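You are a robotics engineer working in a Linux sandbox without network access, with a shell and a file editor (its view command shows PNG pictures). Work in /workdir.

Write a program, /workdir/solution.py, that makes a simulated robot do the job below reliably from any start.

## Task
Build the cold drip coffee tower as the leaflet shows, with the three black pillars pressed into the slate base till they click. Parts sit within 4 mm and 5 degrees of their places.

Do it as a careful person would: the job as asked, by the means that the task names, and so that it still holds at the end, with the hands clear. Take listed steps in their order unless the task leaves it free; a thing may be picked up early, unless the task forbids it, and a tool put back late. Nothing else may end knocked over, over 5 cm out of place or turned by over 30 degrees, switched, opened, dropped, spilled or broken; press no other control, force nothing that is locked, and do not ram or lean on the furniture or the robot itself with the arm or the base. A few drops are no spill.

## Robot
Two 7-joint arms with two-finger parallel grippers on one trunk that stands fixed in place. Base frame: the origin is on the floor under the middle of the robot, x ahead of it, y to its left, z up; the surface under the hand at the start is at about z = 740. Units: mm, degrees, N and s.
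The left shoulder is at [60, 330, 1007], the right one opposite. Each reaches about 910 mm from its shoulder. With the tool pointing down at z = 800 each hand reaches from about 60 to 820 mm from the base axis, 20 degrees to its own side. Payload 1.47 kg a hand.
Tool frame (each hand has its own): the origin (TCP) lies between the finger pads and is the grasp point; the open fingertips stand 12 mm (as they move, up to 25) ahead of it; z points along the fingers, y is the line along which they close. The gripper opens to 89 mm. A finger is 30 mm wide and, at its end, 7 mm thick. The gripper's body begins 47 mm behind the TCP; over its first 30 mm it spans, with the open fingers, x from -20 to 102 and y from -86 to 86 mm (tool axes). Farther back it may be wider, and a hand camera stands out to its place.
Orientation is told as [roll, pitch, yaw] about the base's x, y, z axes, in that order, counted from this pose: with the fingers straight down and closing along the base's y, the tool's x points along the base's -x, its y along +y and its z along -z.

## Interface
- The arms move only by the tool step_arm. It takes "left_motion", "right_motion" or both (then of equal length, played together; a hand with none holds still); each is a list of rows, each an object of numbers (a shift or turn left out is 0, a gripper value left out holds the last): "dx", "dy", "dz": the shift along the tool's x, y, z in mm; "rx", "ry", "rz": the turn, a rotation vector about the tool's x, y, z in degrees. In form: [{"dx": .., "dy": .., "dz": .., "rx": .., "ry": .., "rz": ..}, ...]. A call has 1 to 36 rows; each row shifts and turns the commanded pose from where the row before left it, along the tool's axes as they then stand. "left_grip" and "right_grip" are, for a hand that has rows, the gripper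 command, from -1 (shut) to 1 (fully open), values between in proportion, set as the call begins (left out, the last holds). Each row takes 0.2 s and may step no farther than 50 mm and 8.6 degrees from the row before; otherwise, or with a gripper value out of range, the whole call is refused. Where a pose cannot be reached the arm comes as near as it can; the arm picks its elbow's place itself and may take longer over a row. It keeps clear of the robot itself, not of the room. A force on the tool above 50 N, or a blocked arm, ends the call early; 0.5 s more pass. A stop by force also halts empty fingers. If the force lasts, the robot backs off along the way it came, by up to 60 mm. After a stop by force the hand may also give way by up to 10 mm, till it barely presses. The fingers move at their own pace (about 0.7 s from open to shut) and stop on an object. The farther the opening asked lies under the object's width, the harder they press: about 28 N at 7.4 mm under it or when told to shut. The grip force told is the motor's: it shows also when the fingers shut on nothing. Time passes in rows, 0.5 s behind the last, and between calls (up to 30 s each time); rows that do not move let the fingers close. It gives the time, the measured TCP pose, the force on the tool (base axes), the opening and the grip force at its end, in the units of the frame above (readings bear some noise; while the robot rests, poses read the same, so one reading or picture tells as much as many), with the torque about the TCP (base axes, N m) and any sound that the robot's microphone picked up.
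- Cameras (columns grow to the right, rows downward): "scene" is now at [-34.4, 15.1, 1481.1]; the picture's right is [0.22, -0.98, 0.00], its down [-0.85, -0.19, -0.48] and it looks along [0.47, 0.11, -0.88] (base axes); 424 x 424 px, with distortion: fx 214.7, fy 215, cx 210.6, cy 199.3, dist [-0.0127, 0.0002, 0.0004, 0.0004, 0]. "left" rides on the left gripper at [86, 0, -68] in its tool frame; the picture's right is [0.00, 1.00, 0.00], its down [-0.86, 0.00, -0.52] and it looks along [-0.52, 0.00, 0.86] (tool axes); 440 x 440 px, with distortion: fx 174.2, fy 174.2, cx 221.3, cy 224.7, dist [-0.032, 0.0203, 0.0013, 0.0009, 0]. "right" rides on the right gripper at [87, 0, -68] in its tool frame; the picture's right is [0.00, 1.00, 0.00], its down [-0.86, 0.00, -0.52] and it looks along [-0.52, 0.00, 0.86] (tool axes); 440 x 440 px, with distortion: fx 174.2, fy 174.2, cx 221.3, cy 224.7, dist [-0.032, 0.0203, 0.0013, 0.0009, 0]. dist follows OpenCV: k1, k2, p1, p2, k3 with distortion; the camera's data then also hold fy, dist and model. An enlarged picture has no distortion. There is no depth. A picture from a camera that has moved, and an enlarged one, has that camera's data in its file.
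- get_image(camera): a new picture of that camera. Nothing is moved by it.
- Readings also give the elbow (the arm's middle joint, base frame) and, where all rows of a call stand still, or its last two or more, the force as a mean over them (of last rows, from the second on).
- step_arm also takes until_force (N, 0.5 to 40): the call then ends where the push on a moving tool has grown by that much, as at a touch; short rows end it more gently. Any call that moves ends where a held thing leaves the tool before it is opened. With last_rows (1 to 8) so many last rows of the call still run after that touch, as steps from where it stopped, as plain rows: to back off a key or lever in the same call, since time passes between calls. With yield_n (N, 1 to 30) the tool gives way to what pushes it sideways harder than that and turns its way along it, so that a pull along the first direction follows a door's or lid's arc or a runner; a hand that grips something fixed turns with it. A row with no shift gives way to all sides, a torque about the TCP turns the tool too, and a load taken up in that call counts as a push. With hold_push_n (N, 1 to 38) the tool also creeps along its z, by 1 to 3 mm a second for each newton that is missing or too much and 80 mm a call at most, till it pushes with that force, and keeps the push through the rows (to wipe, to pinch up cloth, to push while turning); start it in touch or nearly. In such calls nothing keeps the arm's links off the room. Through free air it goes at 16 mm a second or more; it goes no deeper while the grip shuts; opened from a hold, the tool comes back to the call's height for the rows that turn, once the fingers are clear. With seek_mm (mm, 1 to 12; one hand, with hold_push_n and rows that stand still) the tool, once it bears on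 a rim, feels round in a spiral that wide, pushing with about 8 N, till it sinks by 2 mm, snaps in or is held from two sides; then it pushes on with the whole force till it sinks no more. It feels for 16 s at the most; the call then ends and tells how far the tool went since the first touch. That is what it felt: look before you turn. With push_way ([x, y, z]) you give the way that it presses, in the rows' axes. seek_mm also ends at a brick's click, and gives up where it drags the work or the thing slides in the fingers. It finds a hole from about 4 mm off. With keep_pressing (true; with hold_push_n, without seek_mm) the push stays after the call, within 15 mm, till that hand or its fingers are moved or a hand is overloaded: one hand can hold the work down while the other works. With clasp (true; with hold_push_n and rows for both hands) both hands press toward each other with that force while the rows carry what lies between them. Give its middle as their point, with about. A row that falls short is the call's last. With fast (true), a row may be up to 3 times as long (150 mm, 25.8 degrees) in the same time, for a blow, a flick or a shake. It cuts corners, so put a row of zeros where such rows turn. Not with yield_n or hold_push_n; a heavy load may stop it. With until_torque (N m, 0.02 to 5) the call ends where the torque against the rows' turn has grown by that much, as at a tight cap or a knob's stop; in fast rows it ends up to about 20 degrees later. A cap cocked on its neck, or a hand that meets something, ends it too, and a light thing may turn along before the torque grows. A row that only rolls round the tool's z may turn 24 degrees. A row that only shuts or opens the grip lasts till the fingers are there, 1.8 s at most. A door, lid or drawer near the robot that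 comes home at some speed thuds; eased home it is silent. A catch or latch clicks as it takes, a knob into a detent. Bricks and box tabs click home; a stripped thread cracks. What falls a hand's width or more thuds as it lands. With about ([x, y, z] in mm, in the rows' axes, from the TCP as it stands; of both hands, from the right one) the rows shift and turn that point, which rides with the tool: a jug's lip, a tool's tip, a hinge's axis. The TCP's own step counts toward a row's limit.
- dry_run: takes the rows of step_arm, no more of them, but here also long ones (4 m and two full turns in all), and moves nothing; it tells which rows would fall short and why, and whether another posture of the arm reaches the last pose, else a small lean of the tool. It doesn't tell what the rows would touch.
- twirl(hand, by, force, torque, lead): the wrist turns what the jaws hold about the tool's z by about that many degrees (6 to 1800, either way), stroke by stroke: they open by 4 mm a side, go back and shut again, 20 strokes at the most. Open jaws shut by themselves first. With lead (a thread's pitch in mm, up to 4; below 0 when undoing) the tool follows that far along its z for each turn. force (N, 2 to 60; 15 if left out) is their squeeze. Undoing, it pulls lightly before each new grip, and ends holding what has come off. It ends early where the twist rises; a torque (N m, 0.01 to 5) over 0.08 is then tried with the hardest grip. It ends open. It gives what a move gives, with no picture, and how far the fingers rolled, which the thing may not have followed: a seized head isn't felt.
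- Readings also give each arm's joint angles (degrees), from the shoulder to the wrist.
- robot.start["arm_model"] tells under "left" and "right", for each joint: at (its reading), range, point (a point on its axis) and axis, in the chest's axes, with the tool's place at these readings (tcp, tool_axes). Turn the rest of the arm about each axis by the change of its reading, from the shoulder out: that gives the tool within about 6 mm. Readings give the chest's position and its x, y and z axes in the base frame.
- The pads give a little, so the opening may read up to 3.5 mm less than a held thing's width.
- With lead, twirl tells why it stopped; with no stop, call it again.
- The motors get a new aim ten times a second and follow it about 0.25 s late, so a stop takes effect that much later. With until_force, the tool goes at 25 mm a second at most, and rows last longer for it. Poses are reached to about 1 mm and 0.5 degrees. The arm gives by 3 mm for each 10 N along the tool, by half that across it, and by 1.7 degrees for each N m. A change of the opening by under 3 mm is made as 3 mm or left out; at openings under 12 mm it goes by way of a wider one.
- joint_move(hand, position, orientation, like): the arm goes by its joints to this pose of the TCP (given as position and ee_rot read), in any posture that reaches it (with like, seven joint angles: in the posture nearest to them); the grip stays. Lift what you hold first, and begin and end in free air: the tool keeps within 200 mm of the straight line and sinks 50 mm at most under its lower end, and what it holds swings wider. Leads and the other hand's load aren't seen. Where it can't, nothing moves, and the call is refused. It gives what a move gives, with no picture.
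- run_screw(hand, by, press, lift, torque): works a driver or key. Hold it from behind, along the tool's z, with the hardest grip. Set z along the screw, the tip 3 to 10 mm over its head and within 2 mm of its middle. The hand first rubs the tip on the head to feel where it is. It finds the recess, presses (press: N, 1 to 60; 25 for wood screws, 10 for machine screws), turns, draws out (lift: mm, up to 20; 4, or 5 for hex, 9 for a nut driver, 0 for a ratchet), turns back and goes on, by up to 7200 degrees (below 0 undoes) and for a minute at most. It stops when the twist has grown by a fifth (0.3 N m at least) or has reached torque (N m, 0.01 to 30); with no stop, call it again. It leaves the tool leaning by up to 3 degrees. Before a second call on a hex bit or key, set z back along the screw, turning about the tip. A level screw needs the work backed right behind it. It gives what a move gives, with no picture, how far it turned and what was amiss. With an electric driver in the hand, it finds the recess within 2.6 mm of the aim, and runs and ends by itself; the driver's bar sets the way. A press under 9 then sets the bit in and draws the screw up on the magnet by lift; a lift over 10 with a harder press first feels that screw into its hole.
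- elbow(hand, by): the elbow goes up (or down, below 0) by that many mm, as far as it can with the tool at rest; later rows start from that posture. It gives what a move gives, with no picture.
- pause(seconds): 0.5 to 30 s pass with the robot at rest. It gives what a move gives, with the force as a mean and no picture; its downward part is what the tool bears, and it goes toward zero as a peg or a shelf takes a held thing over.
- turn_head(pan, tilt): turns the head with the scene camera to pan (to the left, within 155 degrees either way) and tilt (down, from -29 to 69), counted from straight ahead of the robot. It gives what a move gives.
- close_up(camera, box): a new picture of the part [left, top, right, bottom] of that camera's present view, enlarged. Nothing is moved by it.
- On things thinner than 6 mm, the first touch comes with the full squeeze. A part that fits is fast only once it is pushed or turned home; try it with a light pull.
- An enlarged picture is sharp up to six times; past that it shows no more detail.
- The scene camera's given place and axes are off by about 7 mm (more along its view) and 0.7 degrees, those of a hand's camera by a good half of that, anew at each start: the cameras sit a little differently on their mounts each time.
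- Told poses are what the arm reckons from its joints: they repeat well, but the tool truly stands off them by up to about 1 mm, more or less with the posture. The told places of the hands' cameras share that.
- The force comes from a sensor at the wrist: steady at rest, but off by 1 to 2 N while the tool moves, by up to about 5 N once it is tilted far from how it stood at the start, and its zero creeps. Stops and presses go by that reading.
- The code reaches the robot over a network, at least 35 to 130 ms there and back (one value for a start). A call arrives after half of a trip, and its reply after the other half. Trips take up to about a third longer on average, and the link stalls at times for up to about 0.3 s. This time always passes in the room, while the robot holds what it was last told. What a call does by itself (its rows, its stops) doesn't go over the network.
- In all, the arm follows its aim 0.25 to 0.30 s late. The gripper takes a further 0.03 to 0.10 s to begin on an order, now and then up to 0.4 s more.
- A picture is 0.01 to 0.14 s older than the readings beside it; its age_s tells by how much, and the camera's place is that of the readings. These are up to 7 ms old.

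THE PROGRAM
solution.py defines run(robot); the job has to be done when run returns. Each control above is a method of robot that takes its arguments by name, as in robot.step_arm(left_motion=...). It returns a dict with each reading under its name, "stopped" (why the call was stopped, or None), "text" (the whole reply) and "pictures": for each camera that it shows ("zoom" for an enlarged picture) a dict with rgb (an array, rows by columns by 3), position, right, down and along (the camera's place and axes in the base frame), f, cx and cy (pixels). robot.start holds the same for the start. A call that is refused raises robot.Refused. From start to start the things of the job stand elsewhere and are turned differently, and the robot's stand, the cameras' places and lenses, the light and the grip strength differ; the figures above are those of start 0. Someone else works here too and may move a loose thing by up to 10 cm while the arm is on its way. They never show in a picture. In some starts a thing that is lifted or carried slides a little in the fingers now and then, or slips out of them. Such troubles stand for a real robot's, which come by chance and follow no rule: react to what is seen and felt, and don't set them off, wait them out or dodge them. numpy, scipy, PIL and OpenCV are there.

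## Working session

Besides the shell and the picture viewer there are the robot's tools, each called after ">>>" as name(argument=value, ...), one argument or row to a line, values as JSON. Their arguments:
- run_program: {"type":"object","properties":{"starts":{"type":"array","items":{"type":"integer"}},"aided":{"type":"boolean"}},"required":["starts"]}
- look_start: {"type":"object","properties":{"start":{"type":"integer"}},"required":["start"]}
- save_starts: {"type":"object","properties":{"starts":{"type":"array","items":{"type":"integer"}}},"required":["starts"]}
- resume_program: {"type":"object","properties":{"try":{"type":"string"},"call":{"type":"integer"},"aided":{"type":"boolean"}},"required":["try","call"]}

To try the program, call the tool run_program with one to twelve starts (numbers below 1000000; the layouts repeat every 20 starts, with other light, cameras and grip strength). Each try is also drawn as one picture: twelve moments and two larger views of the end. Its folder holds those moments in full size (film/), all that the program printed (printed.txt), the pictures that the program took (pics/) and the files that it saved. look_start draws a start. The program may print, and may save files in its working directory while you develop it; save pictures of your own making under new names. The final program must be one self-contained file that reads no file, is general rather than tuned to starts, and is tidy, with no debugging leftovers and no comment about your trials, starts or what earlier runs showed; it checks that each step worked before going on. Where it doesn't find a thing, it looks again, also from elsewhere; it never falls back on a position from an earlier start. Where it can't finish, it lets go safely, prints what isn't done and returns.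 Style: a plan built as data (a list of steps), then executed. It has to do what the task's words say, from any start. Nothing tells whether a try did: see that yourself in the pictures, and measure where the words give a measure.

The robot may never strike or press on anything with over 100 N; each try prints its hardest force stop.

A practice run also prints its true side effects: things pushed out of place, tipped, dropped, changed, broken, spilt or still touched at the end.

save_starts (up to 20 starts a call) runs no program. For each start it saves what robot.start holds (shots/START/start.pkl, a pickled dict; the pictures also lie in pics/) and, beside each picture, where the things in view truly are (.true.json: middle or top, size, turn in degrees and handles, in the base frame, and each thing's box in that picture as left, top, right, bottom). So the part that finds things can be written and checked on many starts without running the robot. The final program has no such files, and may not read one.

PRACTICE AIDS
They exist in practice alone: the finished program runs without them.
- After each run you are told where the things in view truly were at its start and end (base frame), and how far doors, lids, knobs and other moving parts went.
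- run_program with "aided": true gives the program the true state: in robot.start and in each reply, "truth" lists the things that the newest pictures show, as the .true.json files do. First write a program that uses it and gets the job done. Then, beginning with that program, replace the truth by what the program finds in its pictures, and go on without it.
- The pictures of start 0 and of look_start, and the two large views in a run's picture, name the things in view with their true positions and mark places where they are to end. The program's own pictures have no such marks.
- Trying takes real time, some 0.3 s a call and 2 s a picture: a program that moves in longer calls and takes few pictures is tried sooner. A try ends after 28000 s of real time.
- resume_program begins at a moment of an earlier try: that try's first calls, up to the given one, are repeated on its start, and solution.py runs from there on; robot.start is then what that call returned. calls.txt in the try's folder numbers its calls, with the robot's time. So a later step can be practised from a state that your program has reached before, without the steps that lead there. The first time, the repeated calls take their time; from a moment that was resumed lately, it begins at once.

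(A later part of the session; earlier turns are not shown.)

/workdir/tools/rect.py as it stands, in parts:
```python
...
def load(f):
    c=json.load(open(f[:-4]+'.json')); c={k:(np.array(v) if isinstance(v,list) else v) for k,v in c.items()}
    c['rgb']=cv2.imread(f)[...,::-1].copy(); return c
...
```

View /workdir/tmp/m.png

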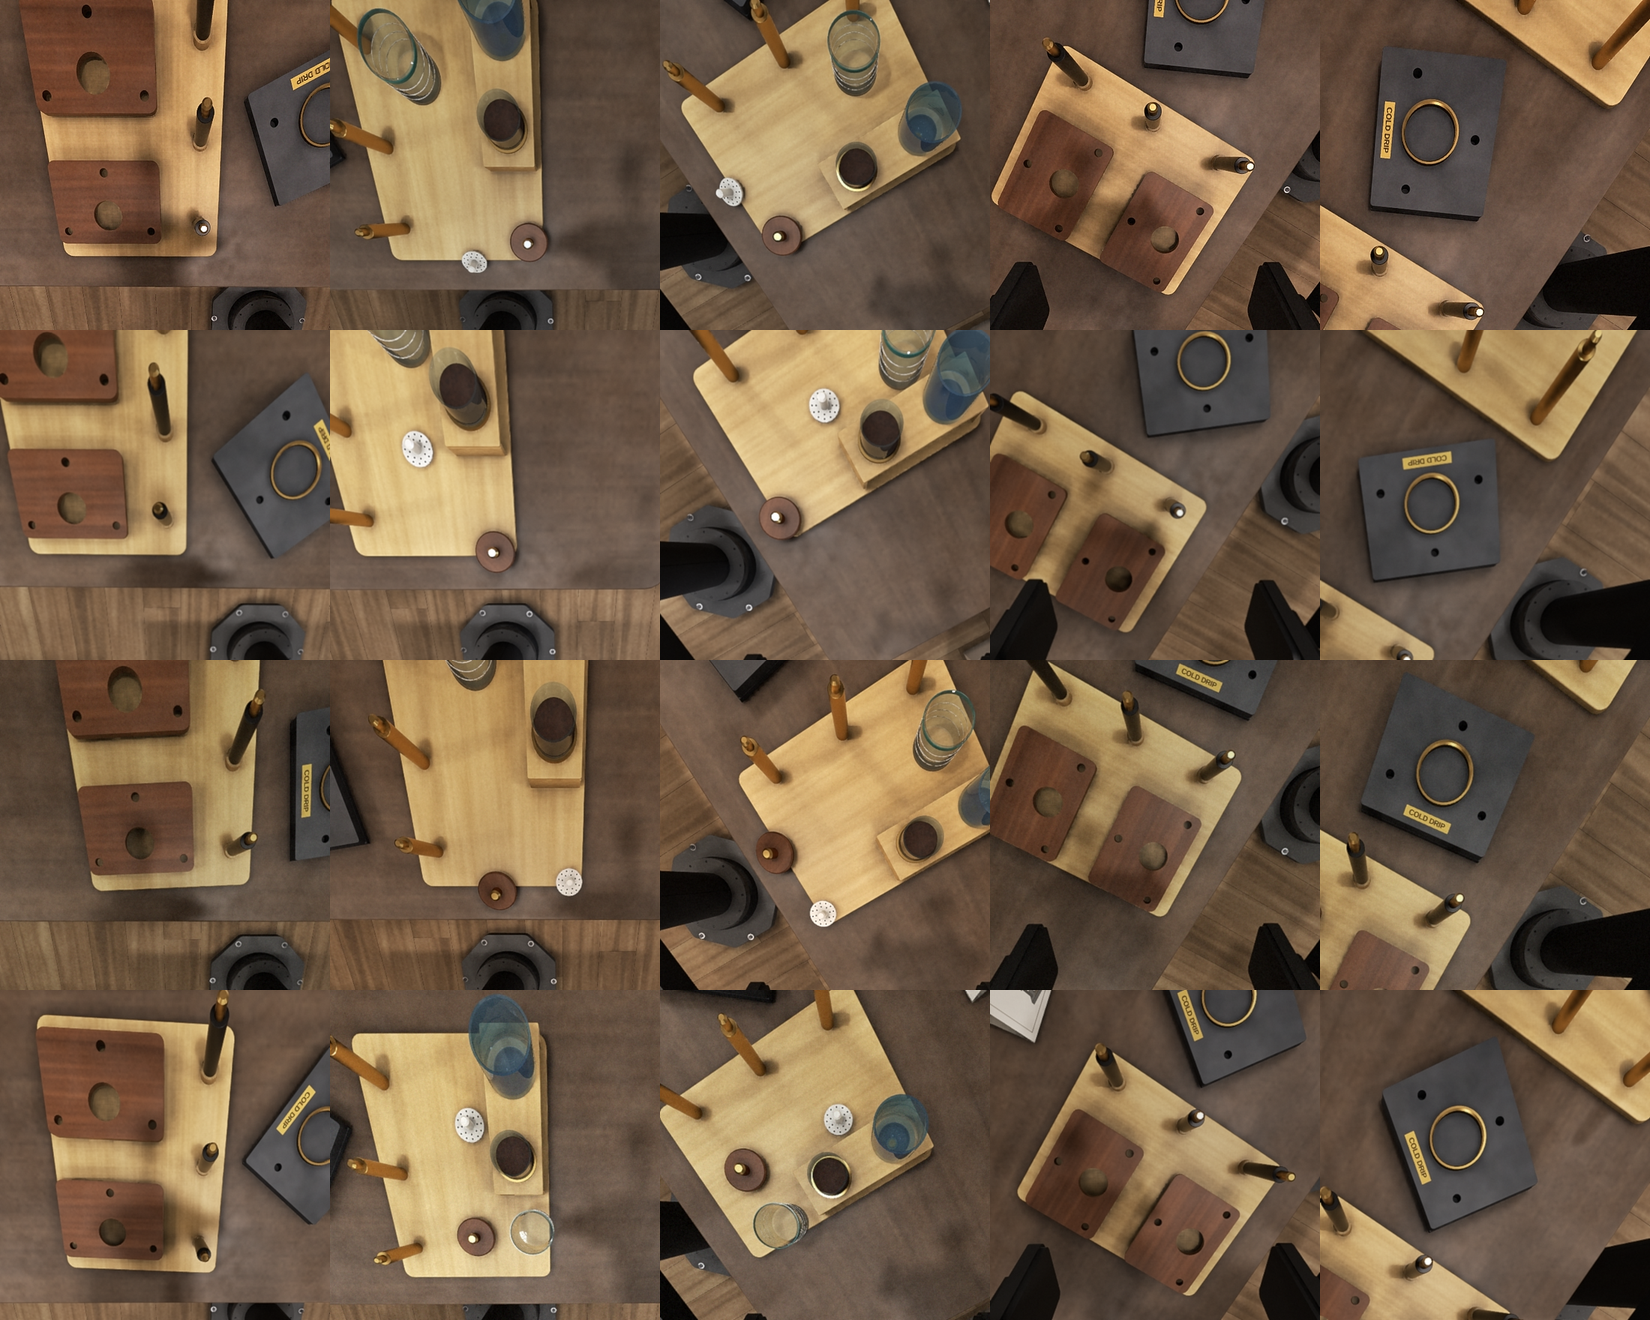

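View /workdir/tmp/m2.png

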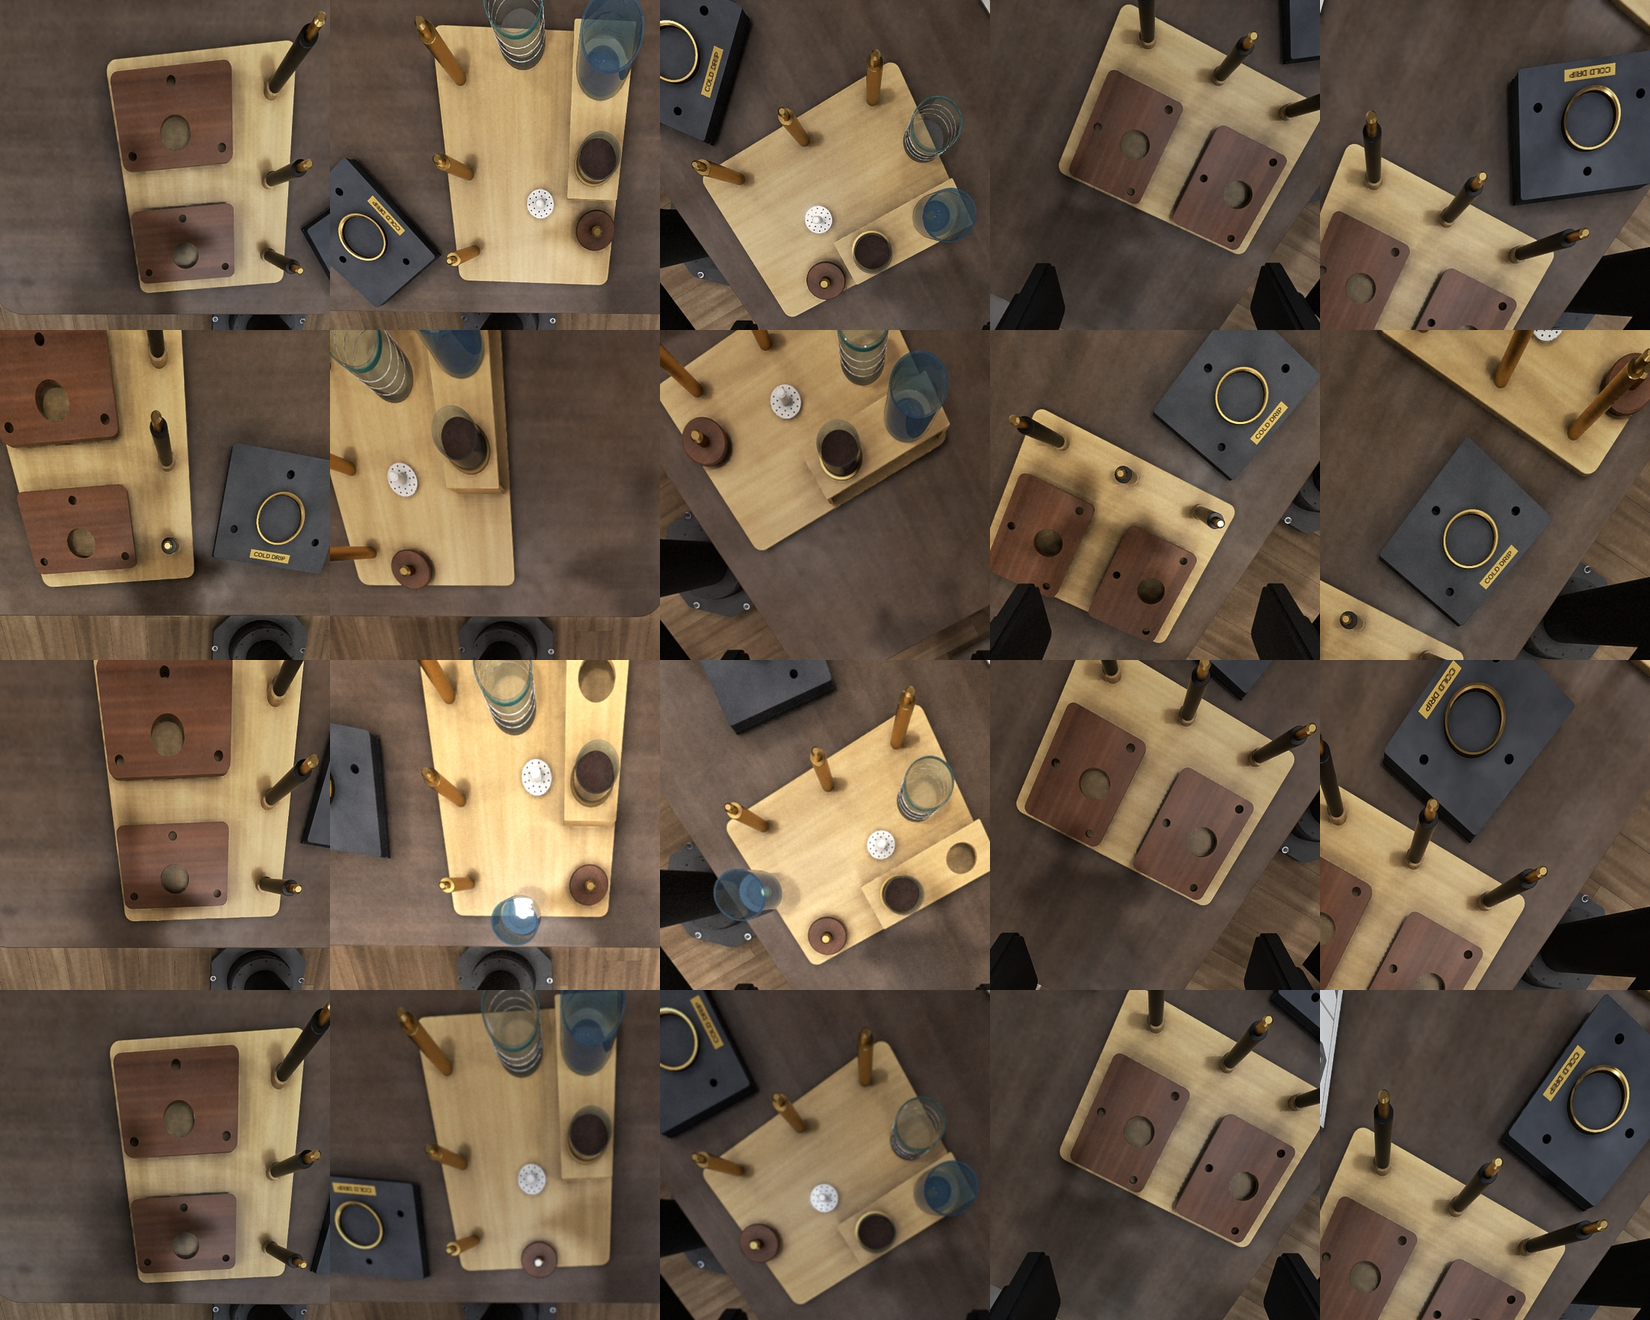

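```bash
cd /workdir && ls -la . src tmp tools runs | head -120 && cat src/a_head.py && cat tmp/arm0.py
```

```text
.:
total 44
drwxr-xr-x  9 agent agent 4096 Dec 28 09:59 .
drwxr-xr-x 22 root  root  4096 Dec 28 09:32 ..
drwxr-xr-x  2 agent agent 4096 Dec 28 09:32 pics
drwxr-xr-x 16 agent agent 4096 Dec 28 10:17 runs
drwxr-xr-x 22 agent agent 4096 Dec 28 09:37 shots
-rw-r--r--  1 agent agent  999 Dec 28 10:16 solution.py
drwxr-xr-x  2 agent agent 4096 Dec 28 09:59 src
drwxr-xr-x  3 agent agent 4096 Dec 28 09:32 start0
drwxr-xr-x  2 agent agent 4096 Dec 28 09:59 tmp
drwxr-xr-x  3 agent agent 4096 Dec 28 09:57 tools

runs:
total 64
drwxr-xr-x 16 agent agent 4096 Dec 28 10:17 .
drwxr-xr-x  9 agent agent 4096 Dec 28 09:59 ..
drwxr-xr-x  3 agent agent 4096 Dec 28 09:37 002_start1
drwxr-xr-x  4 agent agent 4096 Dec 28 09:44 003_start0
drwxr-xr-x  4 agent agent 4096 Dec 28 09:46 004_start0
drwxr-xr-x  4 agent agent 4096 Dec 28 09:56 005_start0
drwxr-xr-x  4 agent agent 4096 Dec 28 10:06 006_start0
drwxr-xr-x  4 agent agent 4096 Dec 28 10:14 007_start0
drwxr-xr-x  4 agent agent 4096 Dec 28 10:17 008_start1
drwxr-xr-x  4 agent agent 4096 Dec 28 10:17 008_start13
drwxr-xr-x  4 agent agent 4096 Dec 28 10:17 008_start16
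drwxr-xr-x  4 agent agent 4096 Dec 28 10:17 008_start17
drwxr-xr-x  4 agent agent 4096 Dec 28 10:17 008_start2
drwxr-xr-x  4 agent agent 4096 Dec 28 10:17 008_start6
drwxr-xr-x  4 agent agent 4096 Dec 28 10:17 008_start7
drwxr-xr-x  4 agent agent 4096 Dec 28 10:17 008_start9

src:
total 12
drwxr-xr-x 2 agent agent 4096 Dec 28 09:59 .
drwxr-xr-x 9 agent agent 4096 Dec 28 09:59 ..
-rw-r--r-- 1 agent agent 1756 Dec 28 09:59 a_head.py

tmp:
total 5752
drwxr-xr-x 2 agent agent    4096 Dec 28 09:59 .
drwxr-xr-x 9 agent agent    4096 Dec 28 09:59 ..
-rw-r--r-- 1 agent agent    5068 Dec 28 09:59 arm0.py
-rw-r--r-- 1 agent agent    1075 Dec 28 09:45 exp.py
-rw-r--r-- 1 agent agent 2936434 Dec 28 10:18 m.png
-rw-r--r-- 1 agent agent 2931133 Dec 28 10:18 m2.png

tools:
total 24
drwxr-xr-x 3 agent agent 4096 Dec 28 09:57 .
drwxr-xr-x 9 agent agent 4096 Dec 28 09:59 ..
drwxr-xr-x 2 agent agent 4096 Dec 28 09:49 __pycache__
-rw-r--r-- 1 agent agent 2707 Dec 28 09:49 devlib.py
-rw-r--r-- 1 agent agent  628 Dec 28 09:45 mont.py
-rw-r--r-- 1 agent agent 1516 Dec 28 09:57 rect.py
"""Builds the cold drip coffee tower with two arms. Lengths are in mm, angles in degrees, forces in N."""
from dataclasses import dataclass, field

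import cv2
import numpy as np
from scipy.ndimage import map_coordinates
from scipy.spatial.transform import Rotation


class Failure(Exception):
    """Something did not work out; the step it belongs to may be tried again."""


# ---------------------------------------------------------------- poses (4 x 4 matrices)

def shift(x=0.0, y=0.0, z=0.0):
    pose = np.eye(4)
    pose[:3, 3] = x, y, z
    return pose


def turn(x=0.0, y=0.0, z=0.0):
    """The pose that turns by a rotation vector."""
    pose = np.eye(4)
    pose[:3, :3] = Rotation.from_rotvec([x, y, z], degrees=True).as_matrix()
    return pose


def inverse(pose):
    return np.linalg.inv(pose)


def apply(pose, points):
    return np.asarray(points, float) @ pose[:3, :3].T + pose[:3, 3]


def rotation_vector(pose):
    return Rotation.from_matrix(pose[..., :3, :3]).as_rotvec(degrees=True)


def unit(vectors):
    return vectors / np.maximum(np.linalg.norm(vectors, axis=-1, keepdims=True), 1e-9)


def distance(a, b):
    return float(np.linalg.norm(a[:3, 3] - b[:3, 3]))


def angle_between(a, b):
    return float(np.degrees(np.arccos(np.clip(unit(a) @ unit(b), -1, 1))))


def blend(a, b, share):
    """The pose at a share of the straight way from a to b."""
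    pose = a @ turn(*rotation_vector(inverse(a) @ b) * share)
    pose[:3, 3] = a[:3, 3] + (b[:3, 3] - a[:3, 3]) * share
    return pose


FINGERS_DOWN = turn(y=180)


def tool_turn(heading, lean):
    """Fingers down with the camera on the side of the heading, then leant so that they point that way."""
    return turn(z=heading + 180) @ turn(y=lean) @ FINGERS_DOWN

exec(open('/workdir/src/a_head.py').read())
class Arm:
    def __init__(self, robot, side):
        self.robot, self.side = robot, side
        model = robot.start["arm_model"][side]
        chest = np.array(robot.start["chest position"])
        self.zero = np.array(model["at"]); self.limits = np.array(model["range"])
        self.points = np.array(model["point"]) + chest; self.axes = unit(np.array(model["axis"]))
        self.home = shift(*(model["tcp"] + chest))
        self.home[:3, :3] = Rotation.from_matrix(np.transpose(model["tool_axes"])).as_matrix()
        self.read(robot.start); self.aim = self.pose
    def read(self, reply):
        value = lambda name: np.array(reply[f"{self.side}_{name}"], float)
        self.pose = shift(*value("position"))
        self.pose[:3, :3] = Rotation.from_euler("xyz", value("ee_rot"), degrees=True).as_matrix() @ FINGERS_DOWN[:3, :3]
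        self.joints, self.force, self.opening = value("joint angles"), value("ft_force"), float(value("opening"))
        self.reply=reply
        return reply
    def forward(self, joints):
        n=len(joints); rot=np.tile(np.eye(3),(n,1,1)); off=np.zeros((n,3)); pts=[]; axs=[]
        for k in range(7):
            pts.append(rot@self.points[k]+off); axs.append(rot@self.axes[k])
            rot=rot@Rotation.from_rotvec(np.outer(joints[:,k]-self.zero[k],self.axes[k]),degrees=True).as_matrix()
            off=pts[-1]-rot@self.points[k]
        T=np.tile(np.eye(4),(n,1,1)); T[:,:3,:3]=rot; T[:,:3,3]=off
        return T@self.home, np.stack(pts,1), np.stack(axs,1)
    def solve(self, poses, seed=None):
        poses=np.array(poses); n=len(poses)
        if seed is None:
            d=poses[:,:3,3]-self.points[0]; az=np.degrees(np.arctan2(d[:,1],d[:,0]))
            s=self.axes[0][2]
            q=np.tile([0,20,0,90,0,90,0.],(n,1)); q[:,0]=az*s
            T=self.forward(q)[0]
            x=np.einsum('nji,nj->ni',T[:,:3,:3],poses[:,:3,0])
            q[:,6]=np.degrees(np.arctan2(x[:,1],x[:,0]))*np.sign(self.axes[6]@self.home[:3,2])
        else: q=np.array(seed,float)
        free=[0,1,3,4,5,6]
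        for it in range(40):
            T,P,A=self.forward(q)
            e=np.hstack([(poses[:,:3,3]-T[:,:3,3])/300,np.radians(rotation_vector(poses[:,:3,:3]@T[:,:3,:3].transpose(0,2,1)))])
            J=np.concatenate([np.cross(A,T[:,None,:3,3]-P)/300,A],2)[:,free]
            dq=np.linalg.solve(J@J.transpose(0,2,1)+1e-3*np.eye(6),J@e[...,None])[...,0]
            q[:,free]+=np.clip(np.degrees(dq),-15,15)
        return q,np.linalg.norm(e,axis=1)*300,np.linalg.norm(P[:,5]-P[:,0],axis=1)
    def rows(self,poses,step=35,swing=7):
        rows=[]; a=self.aim
        for b in poses:
            n=max(1,int(np.ceil(distance(a,b)/step)),int(np.ceil(np.linalg.norm(rotation_vector(inverse(a)@b))/swing)))
            way=[blend(a,b,k/n) for k in range(n+1)]
            for p,q in zip(way,way[1:]):
                m=inverse(p)@q
                rows.append(dict(zip(("dx","dy","dz","rx","ry","rz"),map(float,(*m[:3,3],*rotation_vector(m))))))
            a=b
        return rows
    def show(self,tag):
        r=self.reply;h=self.side
        print(h,tag,'aim',np.round(self.aim[:3,3],1),'->',r[h+'_position'],r[h+'_ee_rot'],'F',r[h+'_ft_force'],'M',r[h+'_wrist_torque'],'op',r[h+'_opening'],r[h+'_gripper_force'],r['stopped'],'J',np.round(self.joints).astype(int),[l for l in r['text'].split('\n') if not l.startswith(('left_','right_','clock','chest','head','left j','right j'))])
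    def go(self,poses,step=35,swing=7,opening=None,rest=1,**kw):
        rows=self.rows(poses,step,swing)+[{}]*rest
        if opening is not None: kw[self.side+'_grip']=float(np.clip(opening/44.5-1,-1,1))
        for i in range(0,len(rows),36):
            r=self.read(self.robot.step_arm(**{self.side+'_motion':rows[i:i+36]},**kw))
            if r['stopped']: break
        self.aim=poses[-1]
        self.show('go')
        if r['stopped']: self.aim=self.pose
        return r
    def grip(self,mm):
        self.read(self.robot.step_arm(**{self.side+'_motion':[{}],self.side+'_grip':float(np.clip(mm/44.5-1,-1,1))})); self.show(f'grip {mm}')
    def jump(self,pose):
        q,e,reach=self.solve([pose]); print('ik',np.round(q),e,reach)
        rot=Rotation.from_matrix(pose[:3,:3]@FINGERS_DOWN[:3,:3]).as_euler('xyz',degrees=True)
        self.read(self.robot.joint_move(hand=self.side,position=pose[:3,3].tolist(),orientation=rot.tolist(),like=q[0].tolist()))
        self.aim=pose; self.show('jump')
    def zoom(self,P,half):
        c=dict(self.robot.start['pictures'][self.side]); p=self.pose[:3,3]; R=self.pose[:3,:3]
        c['position']=p+R@[86,0,-68]; c['right']=R@[0,1,0]; c['down']=R@[-.857,0,-.515]; c['along']=R@[-.515,0,.857]
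        d=np.array(P)-c['position']; z=d@c['along']
        u=c['cx']+c['f']*(d@c['right'])/z; v=c['cy']+c['f']*(d@c['down'])/z
        W=c['rgb'].shape[0]; h=min(c['f']*half/z,W/2)
        u=np.clip(u,h,W-h); v=np.clip(v,h,W-h)
        return self.robot.close_up(camera=self.side,box=[float(u-h),float(v-h),float(u+h),float(v+h)])
```

```bash
cd /workdir && cat solution.py && cat tools/rect.py tools/mont.py && cat shots/0/pics/*scene*.true.json | head -150
```

```text
exec(open('/workdir/tmp/arm0.py').read())
import pickle
def run(robot):
    L=Arm(robot,'left'); R=Arm(robot,'right')
    out=[]
    def keep(a,r):
        for k,p in r['pictures'].items(): out.append(dict(side=a.side,kind=k,pic=p,tool=a.pose,opening=a.opening,truth=r['truth']))
    for a,s in ((L,1),(R,-1)):
        a.go([shift(z=1100-a.aim[2,3])@a.aim])
    R.jump(shift(400,-250,1080)@tool_turn(0,10))
    L.jump(shift(400,350,1080)@tool_turn(0,10))
    for a,c in ((L,[540,380,760]),(R,[540,-160,760])):
        keep(a,robot.get_image(camera=a.side)); keep(a,a.zoom(c,230))
    for a,c,p in ((R,[540,-160,760],shift(520,-300,1050)@tool_turn(60,20)),(L,[540,380,760],shift(520,420,1050)@tool_turn(-60,20))):
        a.go([p]); keep(a,robot.get_image(camera=a.side)); keep(a,a.zoom(c,230)); keep(a,a.zoom([540,130,760],200))
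    r=robot.get_image(camera='scene'); out.append(dict(side='scene',kind='scene',pic=r['pictures']['scene'],truth=r['truth']))
    pickle.dump(out,open('data.pkl','wb'))
import numpy as np, cv2, json
def load(f):
    c=json.load(open(f[:-4]+'.json')); c={k:(np.array(v) if isinstance(v,list) else v) for k,v in c.items()}
    c['rgb']=cv2.imread(f)[...,::-1].copy(); return c
def proj(c,P):
    d=P-c['position']; z=d@c['along']; x=d@c['right']/z; y=d@c['down']/z
    if 'dist' in c:
        k1,k2,p1,p2,k3=c['dist']; r=x*x+y*y; g=1+k1*r+k2*r*r
        x,y=x*g+2*p1*x*y+p2*(r+2*x*x),y*g+p1*(r+2*y*y)+2*p2*x*y
    return np.stack([c['cx']+c['f']*x,c['cy']+c.get('fy',c['f'])*y],-1)
def rect(c,O,ex,ey,xr,yr,s=4,grid=10,gamma=0.7):
    xs=np.arange(xr[0],xr[1],1/s); ys=np.arange(yr[1],yr[0],-1/s)
    X,Y=np.meshgrid(xs,ys); P=np.array(O)+X[...,None]*np.array(ex)+Y[...,None]*np.array(ey)
    uv=proj(c,P).astype(np.float32)
    im=cv2.remap(c['rgb'],uv[...,0],uv[...,1],cv2.INTER_CUBIC)
    im=(255*(im/255.)**gamma).astype(np.uint8)
    ov=im.copy()
    for x in range(int(np.ceil(xr[0]/grid))*grid,xr[1],grid):
        u=int(round((x-xr[0])*s)); cv2.line(ov,(u,0),(u,im.shape[0]),(255,0,0) if x==0 else (0,255,0),1); cv2.putText(im,str(x),(u+1,10),0,0.33,(255,255,0))
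    for y in range(int(np.ceil(yr[0]/grid))*grid,yr[1],grid):
        v=int(round((yr[1]-y)*s)); cv2.line(ov,(0,v),(im.shape[1],v),(255,0,0) if y==0 else (0,255,0),1); cv2.putText(im,str(y),(1,v-1),0,0.33,(255,255,0))
    return cv2.addWeighted(im,0.75,ov,0.25,0)
def save(ims,out):
    h=max(i.shape[0] for i in ims)
    cv2.imwrite(out,np.hstack([np.pad(i,((0,h-i.shape[0]),(0,4),(0,0))) for i in ims])[...,::-1])
import sys
from PIL import Image, ImageDraw
def mont(fs,out,cols=3,scale=1.0):
    ims=[Image.open(f).convert('RGB') for f in fs]
    w=int(max(i.size[0] for i in ims)*scale);h=int(max(i.size[1] for i in ims)*scale)
    rows=(len(ims)+cols-1)//cols
    M=Image.new('RGB',(w*cols,h*rows))
    for k,(i,f) in enumerate(zip(ims,fs)):
        i=i.resize((int(i.size[0]*scale),int(i.size[1]*scale)),Image.LANCZOS)
        ImageDraw.Draw(i).text((2,2),f[-28:],fill=(255,255,0))
        M.paste(i,(w*(k%cols),h*(k//cols)))
    M.save(out)
if __name__=='__main__':
    mont(sys.argv[4:],sys.argv[1],int(sys.argv[2]),float(sys.argv[3]))
{"time_s": 0.0, "things": [{"name": "slate base", "centre": [494.0, 193.0, 755.0], "size": [170.0, 145.0, 30.0], "yaw": 179.0, "tilt": 0, "foot_top_z": [740.0, 770.0], "box": [175, 149, 219, 190]}, {"name": "brass pillar", "centre": [411.0, -10.0, 797.0], "size": [18.0, 18.0, 99.0], "yaw": -90.0, "tilt": 0, "foot_top_z": [748.0, 847.0], "box": [240, 180, 248, 197]}, {"name": "brass pillar", "centre": [521.0, -10.0, 797.0], "size": [18.0, 18.0, 99.0], "yaw": -90.0, "tilt": 0, "foot_top_z": [748.0, 847.0], "box": [244, 157, 251, 175]}, {"name": "brass pillar", "centre": [631.0, -10.0, 797.0], "size": [18.0, 18.0, 99.0], "yaw": -90.0, "tilt": 0, "foot_top_z": [748.0, 847.0], "box": [247, 137, 255, 155]}, {"name": "walnut deck", "centre": [439.0, 465.0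, 765.0], "size": [154.0, 111.0, 10.0], "yaw": -90.0, "tilt": 0, "foot_top_z": [760.0, 770.0], "box": [111, 152, 154, 179]}, {"name": "walnut deck", "centre": [603.0, 465.0, 765.0], "size": [154.0, 111.0, 10.0], "yaw": -90.0, "tilt": 0, "foot_top_z": [760.0, 770.0], "box": [126, 126, 166, 150]}, {"name": "glass beaker", "centre": [657.0, -69.0, 782.0], "size": [58.0, 58.0, 68.0], "yaw": -94.0, "tilt": 0, "foot_top_z": [748.0, 816.0], "box": [257, 136, 274, 156]}, {"name": "grounds cup", "centre": [533.0, -189.0, 797.0], "size": [54.0, 54.0, 67.0], "yaw": -90.0, "tilt": 0, "foot_top_z": [764.0, 831.0], "box": [284, 162, 302, 179]}, {"name": "drip screen", "centre": [495.0, -115.0, 761.0], "size": [41.0, 41.0, 26.0], "yaw": 71.0, "tilt": 0, "foot_top_z": [748.0, 774.0], "box": [265, 178, 275, 187]}, {"name": "water tank", "centre": [400.0, -211.0, 796.0], "size": [60.0, 60.0, 96.0], "yaw": 150.0, "tilt": 0, "foot_top_z": [748.0, 844.0], "box": [287, 188, 311, 210]}, {"name": "tank lid", "centre": [400.0, -74.0, 763.0], "size": [60.0, 60.0, 31.0], "yaw": -11.0, "tilt": 0, "foot_top_z": [748.0, 779.0], "box": [250, 192, 266, 206]}, {"name": "black pillar", "centre": [411.0, 330.0, 815.0], "size": [18.0, 18.0, 130.0], "yaw": -90.0, "tilt": 0, "foot_top_z": [750.0, 880.0], "box": [153, 158, 163, 178]}, {"name": "black pillar", "centre": [521.0, 330.0, 815.0], "size": [18.0, 18.0, 130.0], "yaw": -90.0, "tilt": 0, "foot_top_z": [750.0, 880.0], "box": [163, 136, 171, 158]}, {"name": "black pillar", "centre": [631.0, 330.0, 815.0], "size": [18.0, 18.0, 130.0], "yaw": -90.0, "tilt": 0, "foot_top_z": [750.0, 880.0], "box": [171, 118, 179, 140]}, {"name": "bamboo peg board", "centre": [521.0, -105.0, 763.0], "size": [250.0, 320.0, 46.0], "yaw": -90.0, "tilt": 0, "foot_top_z": [740.0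, 786.0], "box": [233, 145, 301, 217]}, {"name": "bamboo rack board", "centre": [521.0, 425.0, 751.0], "size": [250.0, 320.0, 22.0], "yaw": -90.0, "tilt": 0, "foot_top_z": [740.0, 762.0], "box": [109, 127, 186, 191]}]}
```

```bash
cd /workdir && python3 tools/mont.py tmp/m.png 3 1.3 start0/pics/000_scene.png start0/pics/000_left.png start0/pics/000_right.png; ls runs/008_start1 runs/008_start1/pics runs/008_start1/film runs/007_start0 runs/007_start0/pics; python3 -c "
import pickle
s=pickle.load(open('shots/0/start.pkl','rb'))
print(s.keys()); print(s['text'][:1500]); print(s['arm_model']); print({k:(v if k!='rgb' else v.shape) for k,v in s['pictures']['left'].items()})
"
```

```text
runs/007_start0:
calls.txt
film
film.png
pics
printed.txt
solution.py

runs/007_start0/pics:
000_left.json
000_left.png
000_right.json
000_right.png
000_scene.json
000_scene.png
026_right.json
026_right.png
030_right.json
030_right.png
033_right.json
033_right.png
036_right.json
036_right.png
039_right.json
039_right.png
041_right.json
041_right.png
045_right.json
045_right.png
048_right.json
048_right.png
051_zoom.json
051_zoom.png
069_right.json
069_right.png
073_right.json
073_right.png
075_zoom.json
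075_zoom.png
096_right.json
096_right.png
099_right.json
099_right.png
102_zoom.json
102_zoom.png
113_zoom.json
113_zoom.png
116_zoom.json
116_zoom.png
119_zoom.json
119_zoom.png
120_right.json
120_right.png
121_right.json
121_right.png

runs/008_start1:
calls.txt
data.pkl
film
film.png
pics
printed.txt
solution.py

runs/008_start1/film:
00_0s.png
01_0s.png
02_6s.png
03_6s.png
04_6s.png
05_13s.png
06_13s.png
07_16s.png
08_16s.png
09_16s.png
10_16s.png
11_16s.png

runs/008_start1/pics:
000_left.json
000_left.png
000_right.json
000_right.png
000_scene.json
000_scene.png
006_left.json
006_left.png
007_zoom.json
007_zoom.png
008_right.json
008_right.png
009_zoom.json
009_zoom.png
012_right.json
012_right.png
013_zoom.json
013_zoom.png
014_zoom.json
014_zoom.png
016_left.json
016_left.png
017_zoom.json
017_zoom.png
018_zoom.json
018_zoom.png
019_scene.json
019_scene.png
dict_keys(['stopped', 'text', 'clock', 'left_position', 'left_ee_rot', 'left_ft_force', 'left_wrist_torque', 'left_opening', 'left_gripper_force', 'left_joint angles', 'left_elbow', 'right_position', 'right_ee_rot', 'right_ft_force', 'right_wrist_torque', 'right_opening', 'right_gripper_force', 'right_joint angles', 'right_elbow', 'chest position', 'chest axes', 'head pan, tilt', 'pictures', 'arm_model'])
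clock: 0.0
left_position: [393.6, 243.5, 1095.0]
left_ee_rot: [0.1, 0.0, -0.1]
left_ft_force: [0.0, 0.0, 0.0]
left_wrist_torque: [0.0, 0.0, 0.0]
left_opening: 88.8
left_gripper_force: 0.0
left_joint angles: [86.2, -45.5, -45.5, 118.2, -30.8, 96.3, -133.2]
left_elbow: [85.0, 514.9, 1238.8]
right_position: [436.5, -154.6, 1038.7]
right_ee_rot: [0.0, 0.0, 0.0]
right_ft_force: [0.0, 0.0, 0.0]
right_wrist_torque: [0.0, 0.0, 0.0]
right_opening: 88.8
right_gripper_force: 0.0
right_joint angles: [83.1, -20.6, -49.9, 117.6, -16.1, 76.5, -141.0]
right_elbow: [91.0, -406.0, 1293.2]
chest position: [-0.1, 0.1, 1006.9]
chest axes: [[1.0, -0.0004, 0.0], [0.0004, 1.0, 0.0], [0.0, 0.0, 1.0]]
head pan, tilt: [12.6, 61.2]
{'left': {'at': [86.2, -45.51, -45.53, 118.2, -30.82, 96.34, -133.16], 'range': [[-175.0, 175.0], [-116.0, 118.0], [-175.0, 175.0], [-3.0, 181.0], [-175.0, 175.0], [-95.0, 178.0], [-175.0, 175.0]], 'point': [[60.0, 330.0, 0.0], [60.0, 330.0, 0.0], [46.1, 538.5, 205.3], [85.2, 515.3, 231.6], [341.7, 298.9, 335.1], [341.7, 298.9, 335.1], [393.5, 243.5, 238.0]], 'axis': [[0.0, 0.0, -1.0], [0.9978, 0.0663, 0.0], [0.0473, -0.7118, -0.7008], [0.6658, 0.5455, -0.5091], [-0.6786, 0.7264, -0.1092], [0.7307, 0.6827, 0.0003], [0.0006, -0.0011, 1.0]], 'slides': [False, False, False, False, False, False, False], 'tcp': [393.4, 243.7, 88.2], 'tool_axes': [[-1.0, 0.0019, 0.0006], [0.0019, 1.0, 0.0011], [-0.0006, 0.0011, -1.0]]}, 'right': {'at': [83.11, -20.56, -49.88, 117.64, -16.07, 76.5, -141.04], 'range': [[-175.0, 175.0], [-116.0, 118.0], [-175.0, 175.0], [-3.0, 181.0], [-175.0, 175.0], [-95.0, 178.0], [-175.0, 175.0]], 'point': [[60.0, -330.0, 0.0], [60.0, -330.0, 0.0], [47.7, -432.1, 274.3], [91.3, -405.5, 286.2], [377.3, -201.9, 278.5], [377.3, -201.9, 278.5], [436.4, -154.2, 181.5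]], 'axis': [[0.0, 0.0, 1.0], [-0.9928, 0.1199, 0.0], [-0.0421, -0.3486, 0.9363], [-0.5539, 0.7881, 0.2685], [0.7562, 0.6111, -0.2339], [-0.6287, 0.7777, -0.0006], [0.0, -0.0007, -1.0]], 'slides': [False, False, False, False, False, False, False], 'tcp': [436.4, -154.3, 31.7], 'tool_axes': [[-1.0, 0.0002, 0.0], [0.0002, 1.0, -0.0007], [0.0, -0.0007, -1.0]]}}
{'position': array([ 307.8,  244.1, 1162.9]), 'right': array([0.0021, 1.    , 0.0015]), 'down': array([ 0.8575, -0.0026,  0.5144]), 'along': array([ 5.145e-01,  2.000e-04, -8.575e-01]), 'f': 174.2, 'cx': 221.3, 'cy': 224.7, 'fy': 174.2, 'dist': array([-0.032 ,  0.0203,  0.0013,  0.0009,  0.    ]), 'model': 'radial', 'age_s': 0.106, 'rgb': (440, 440, 3)}
```

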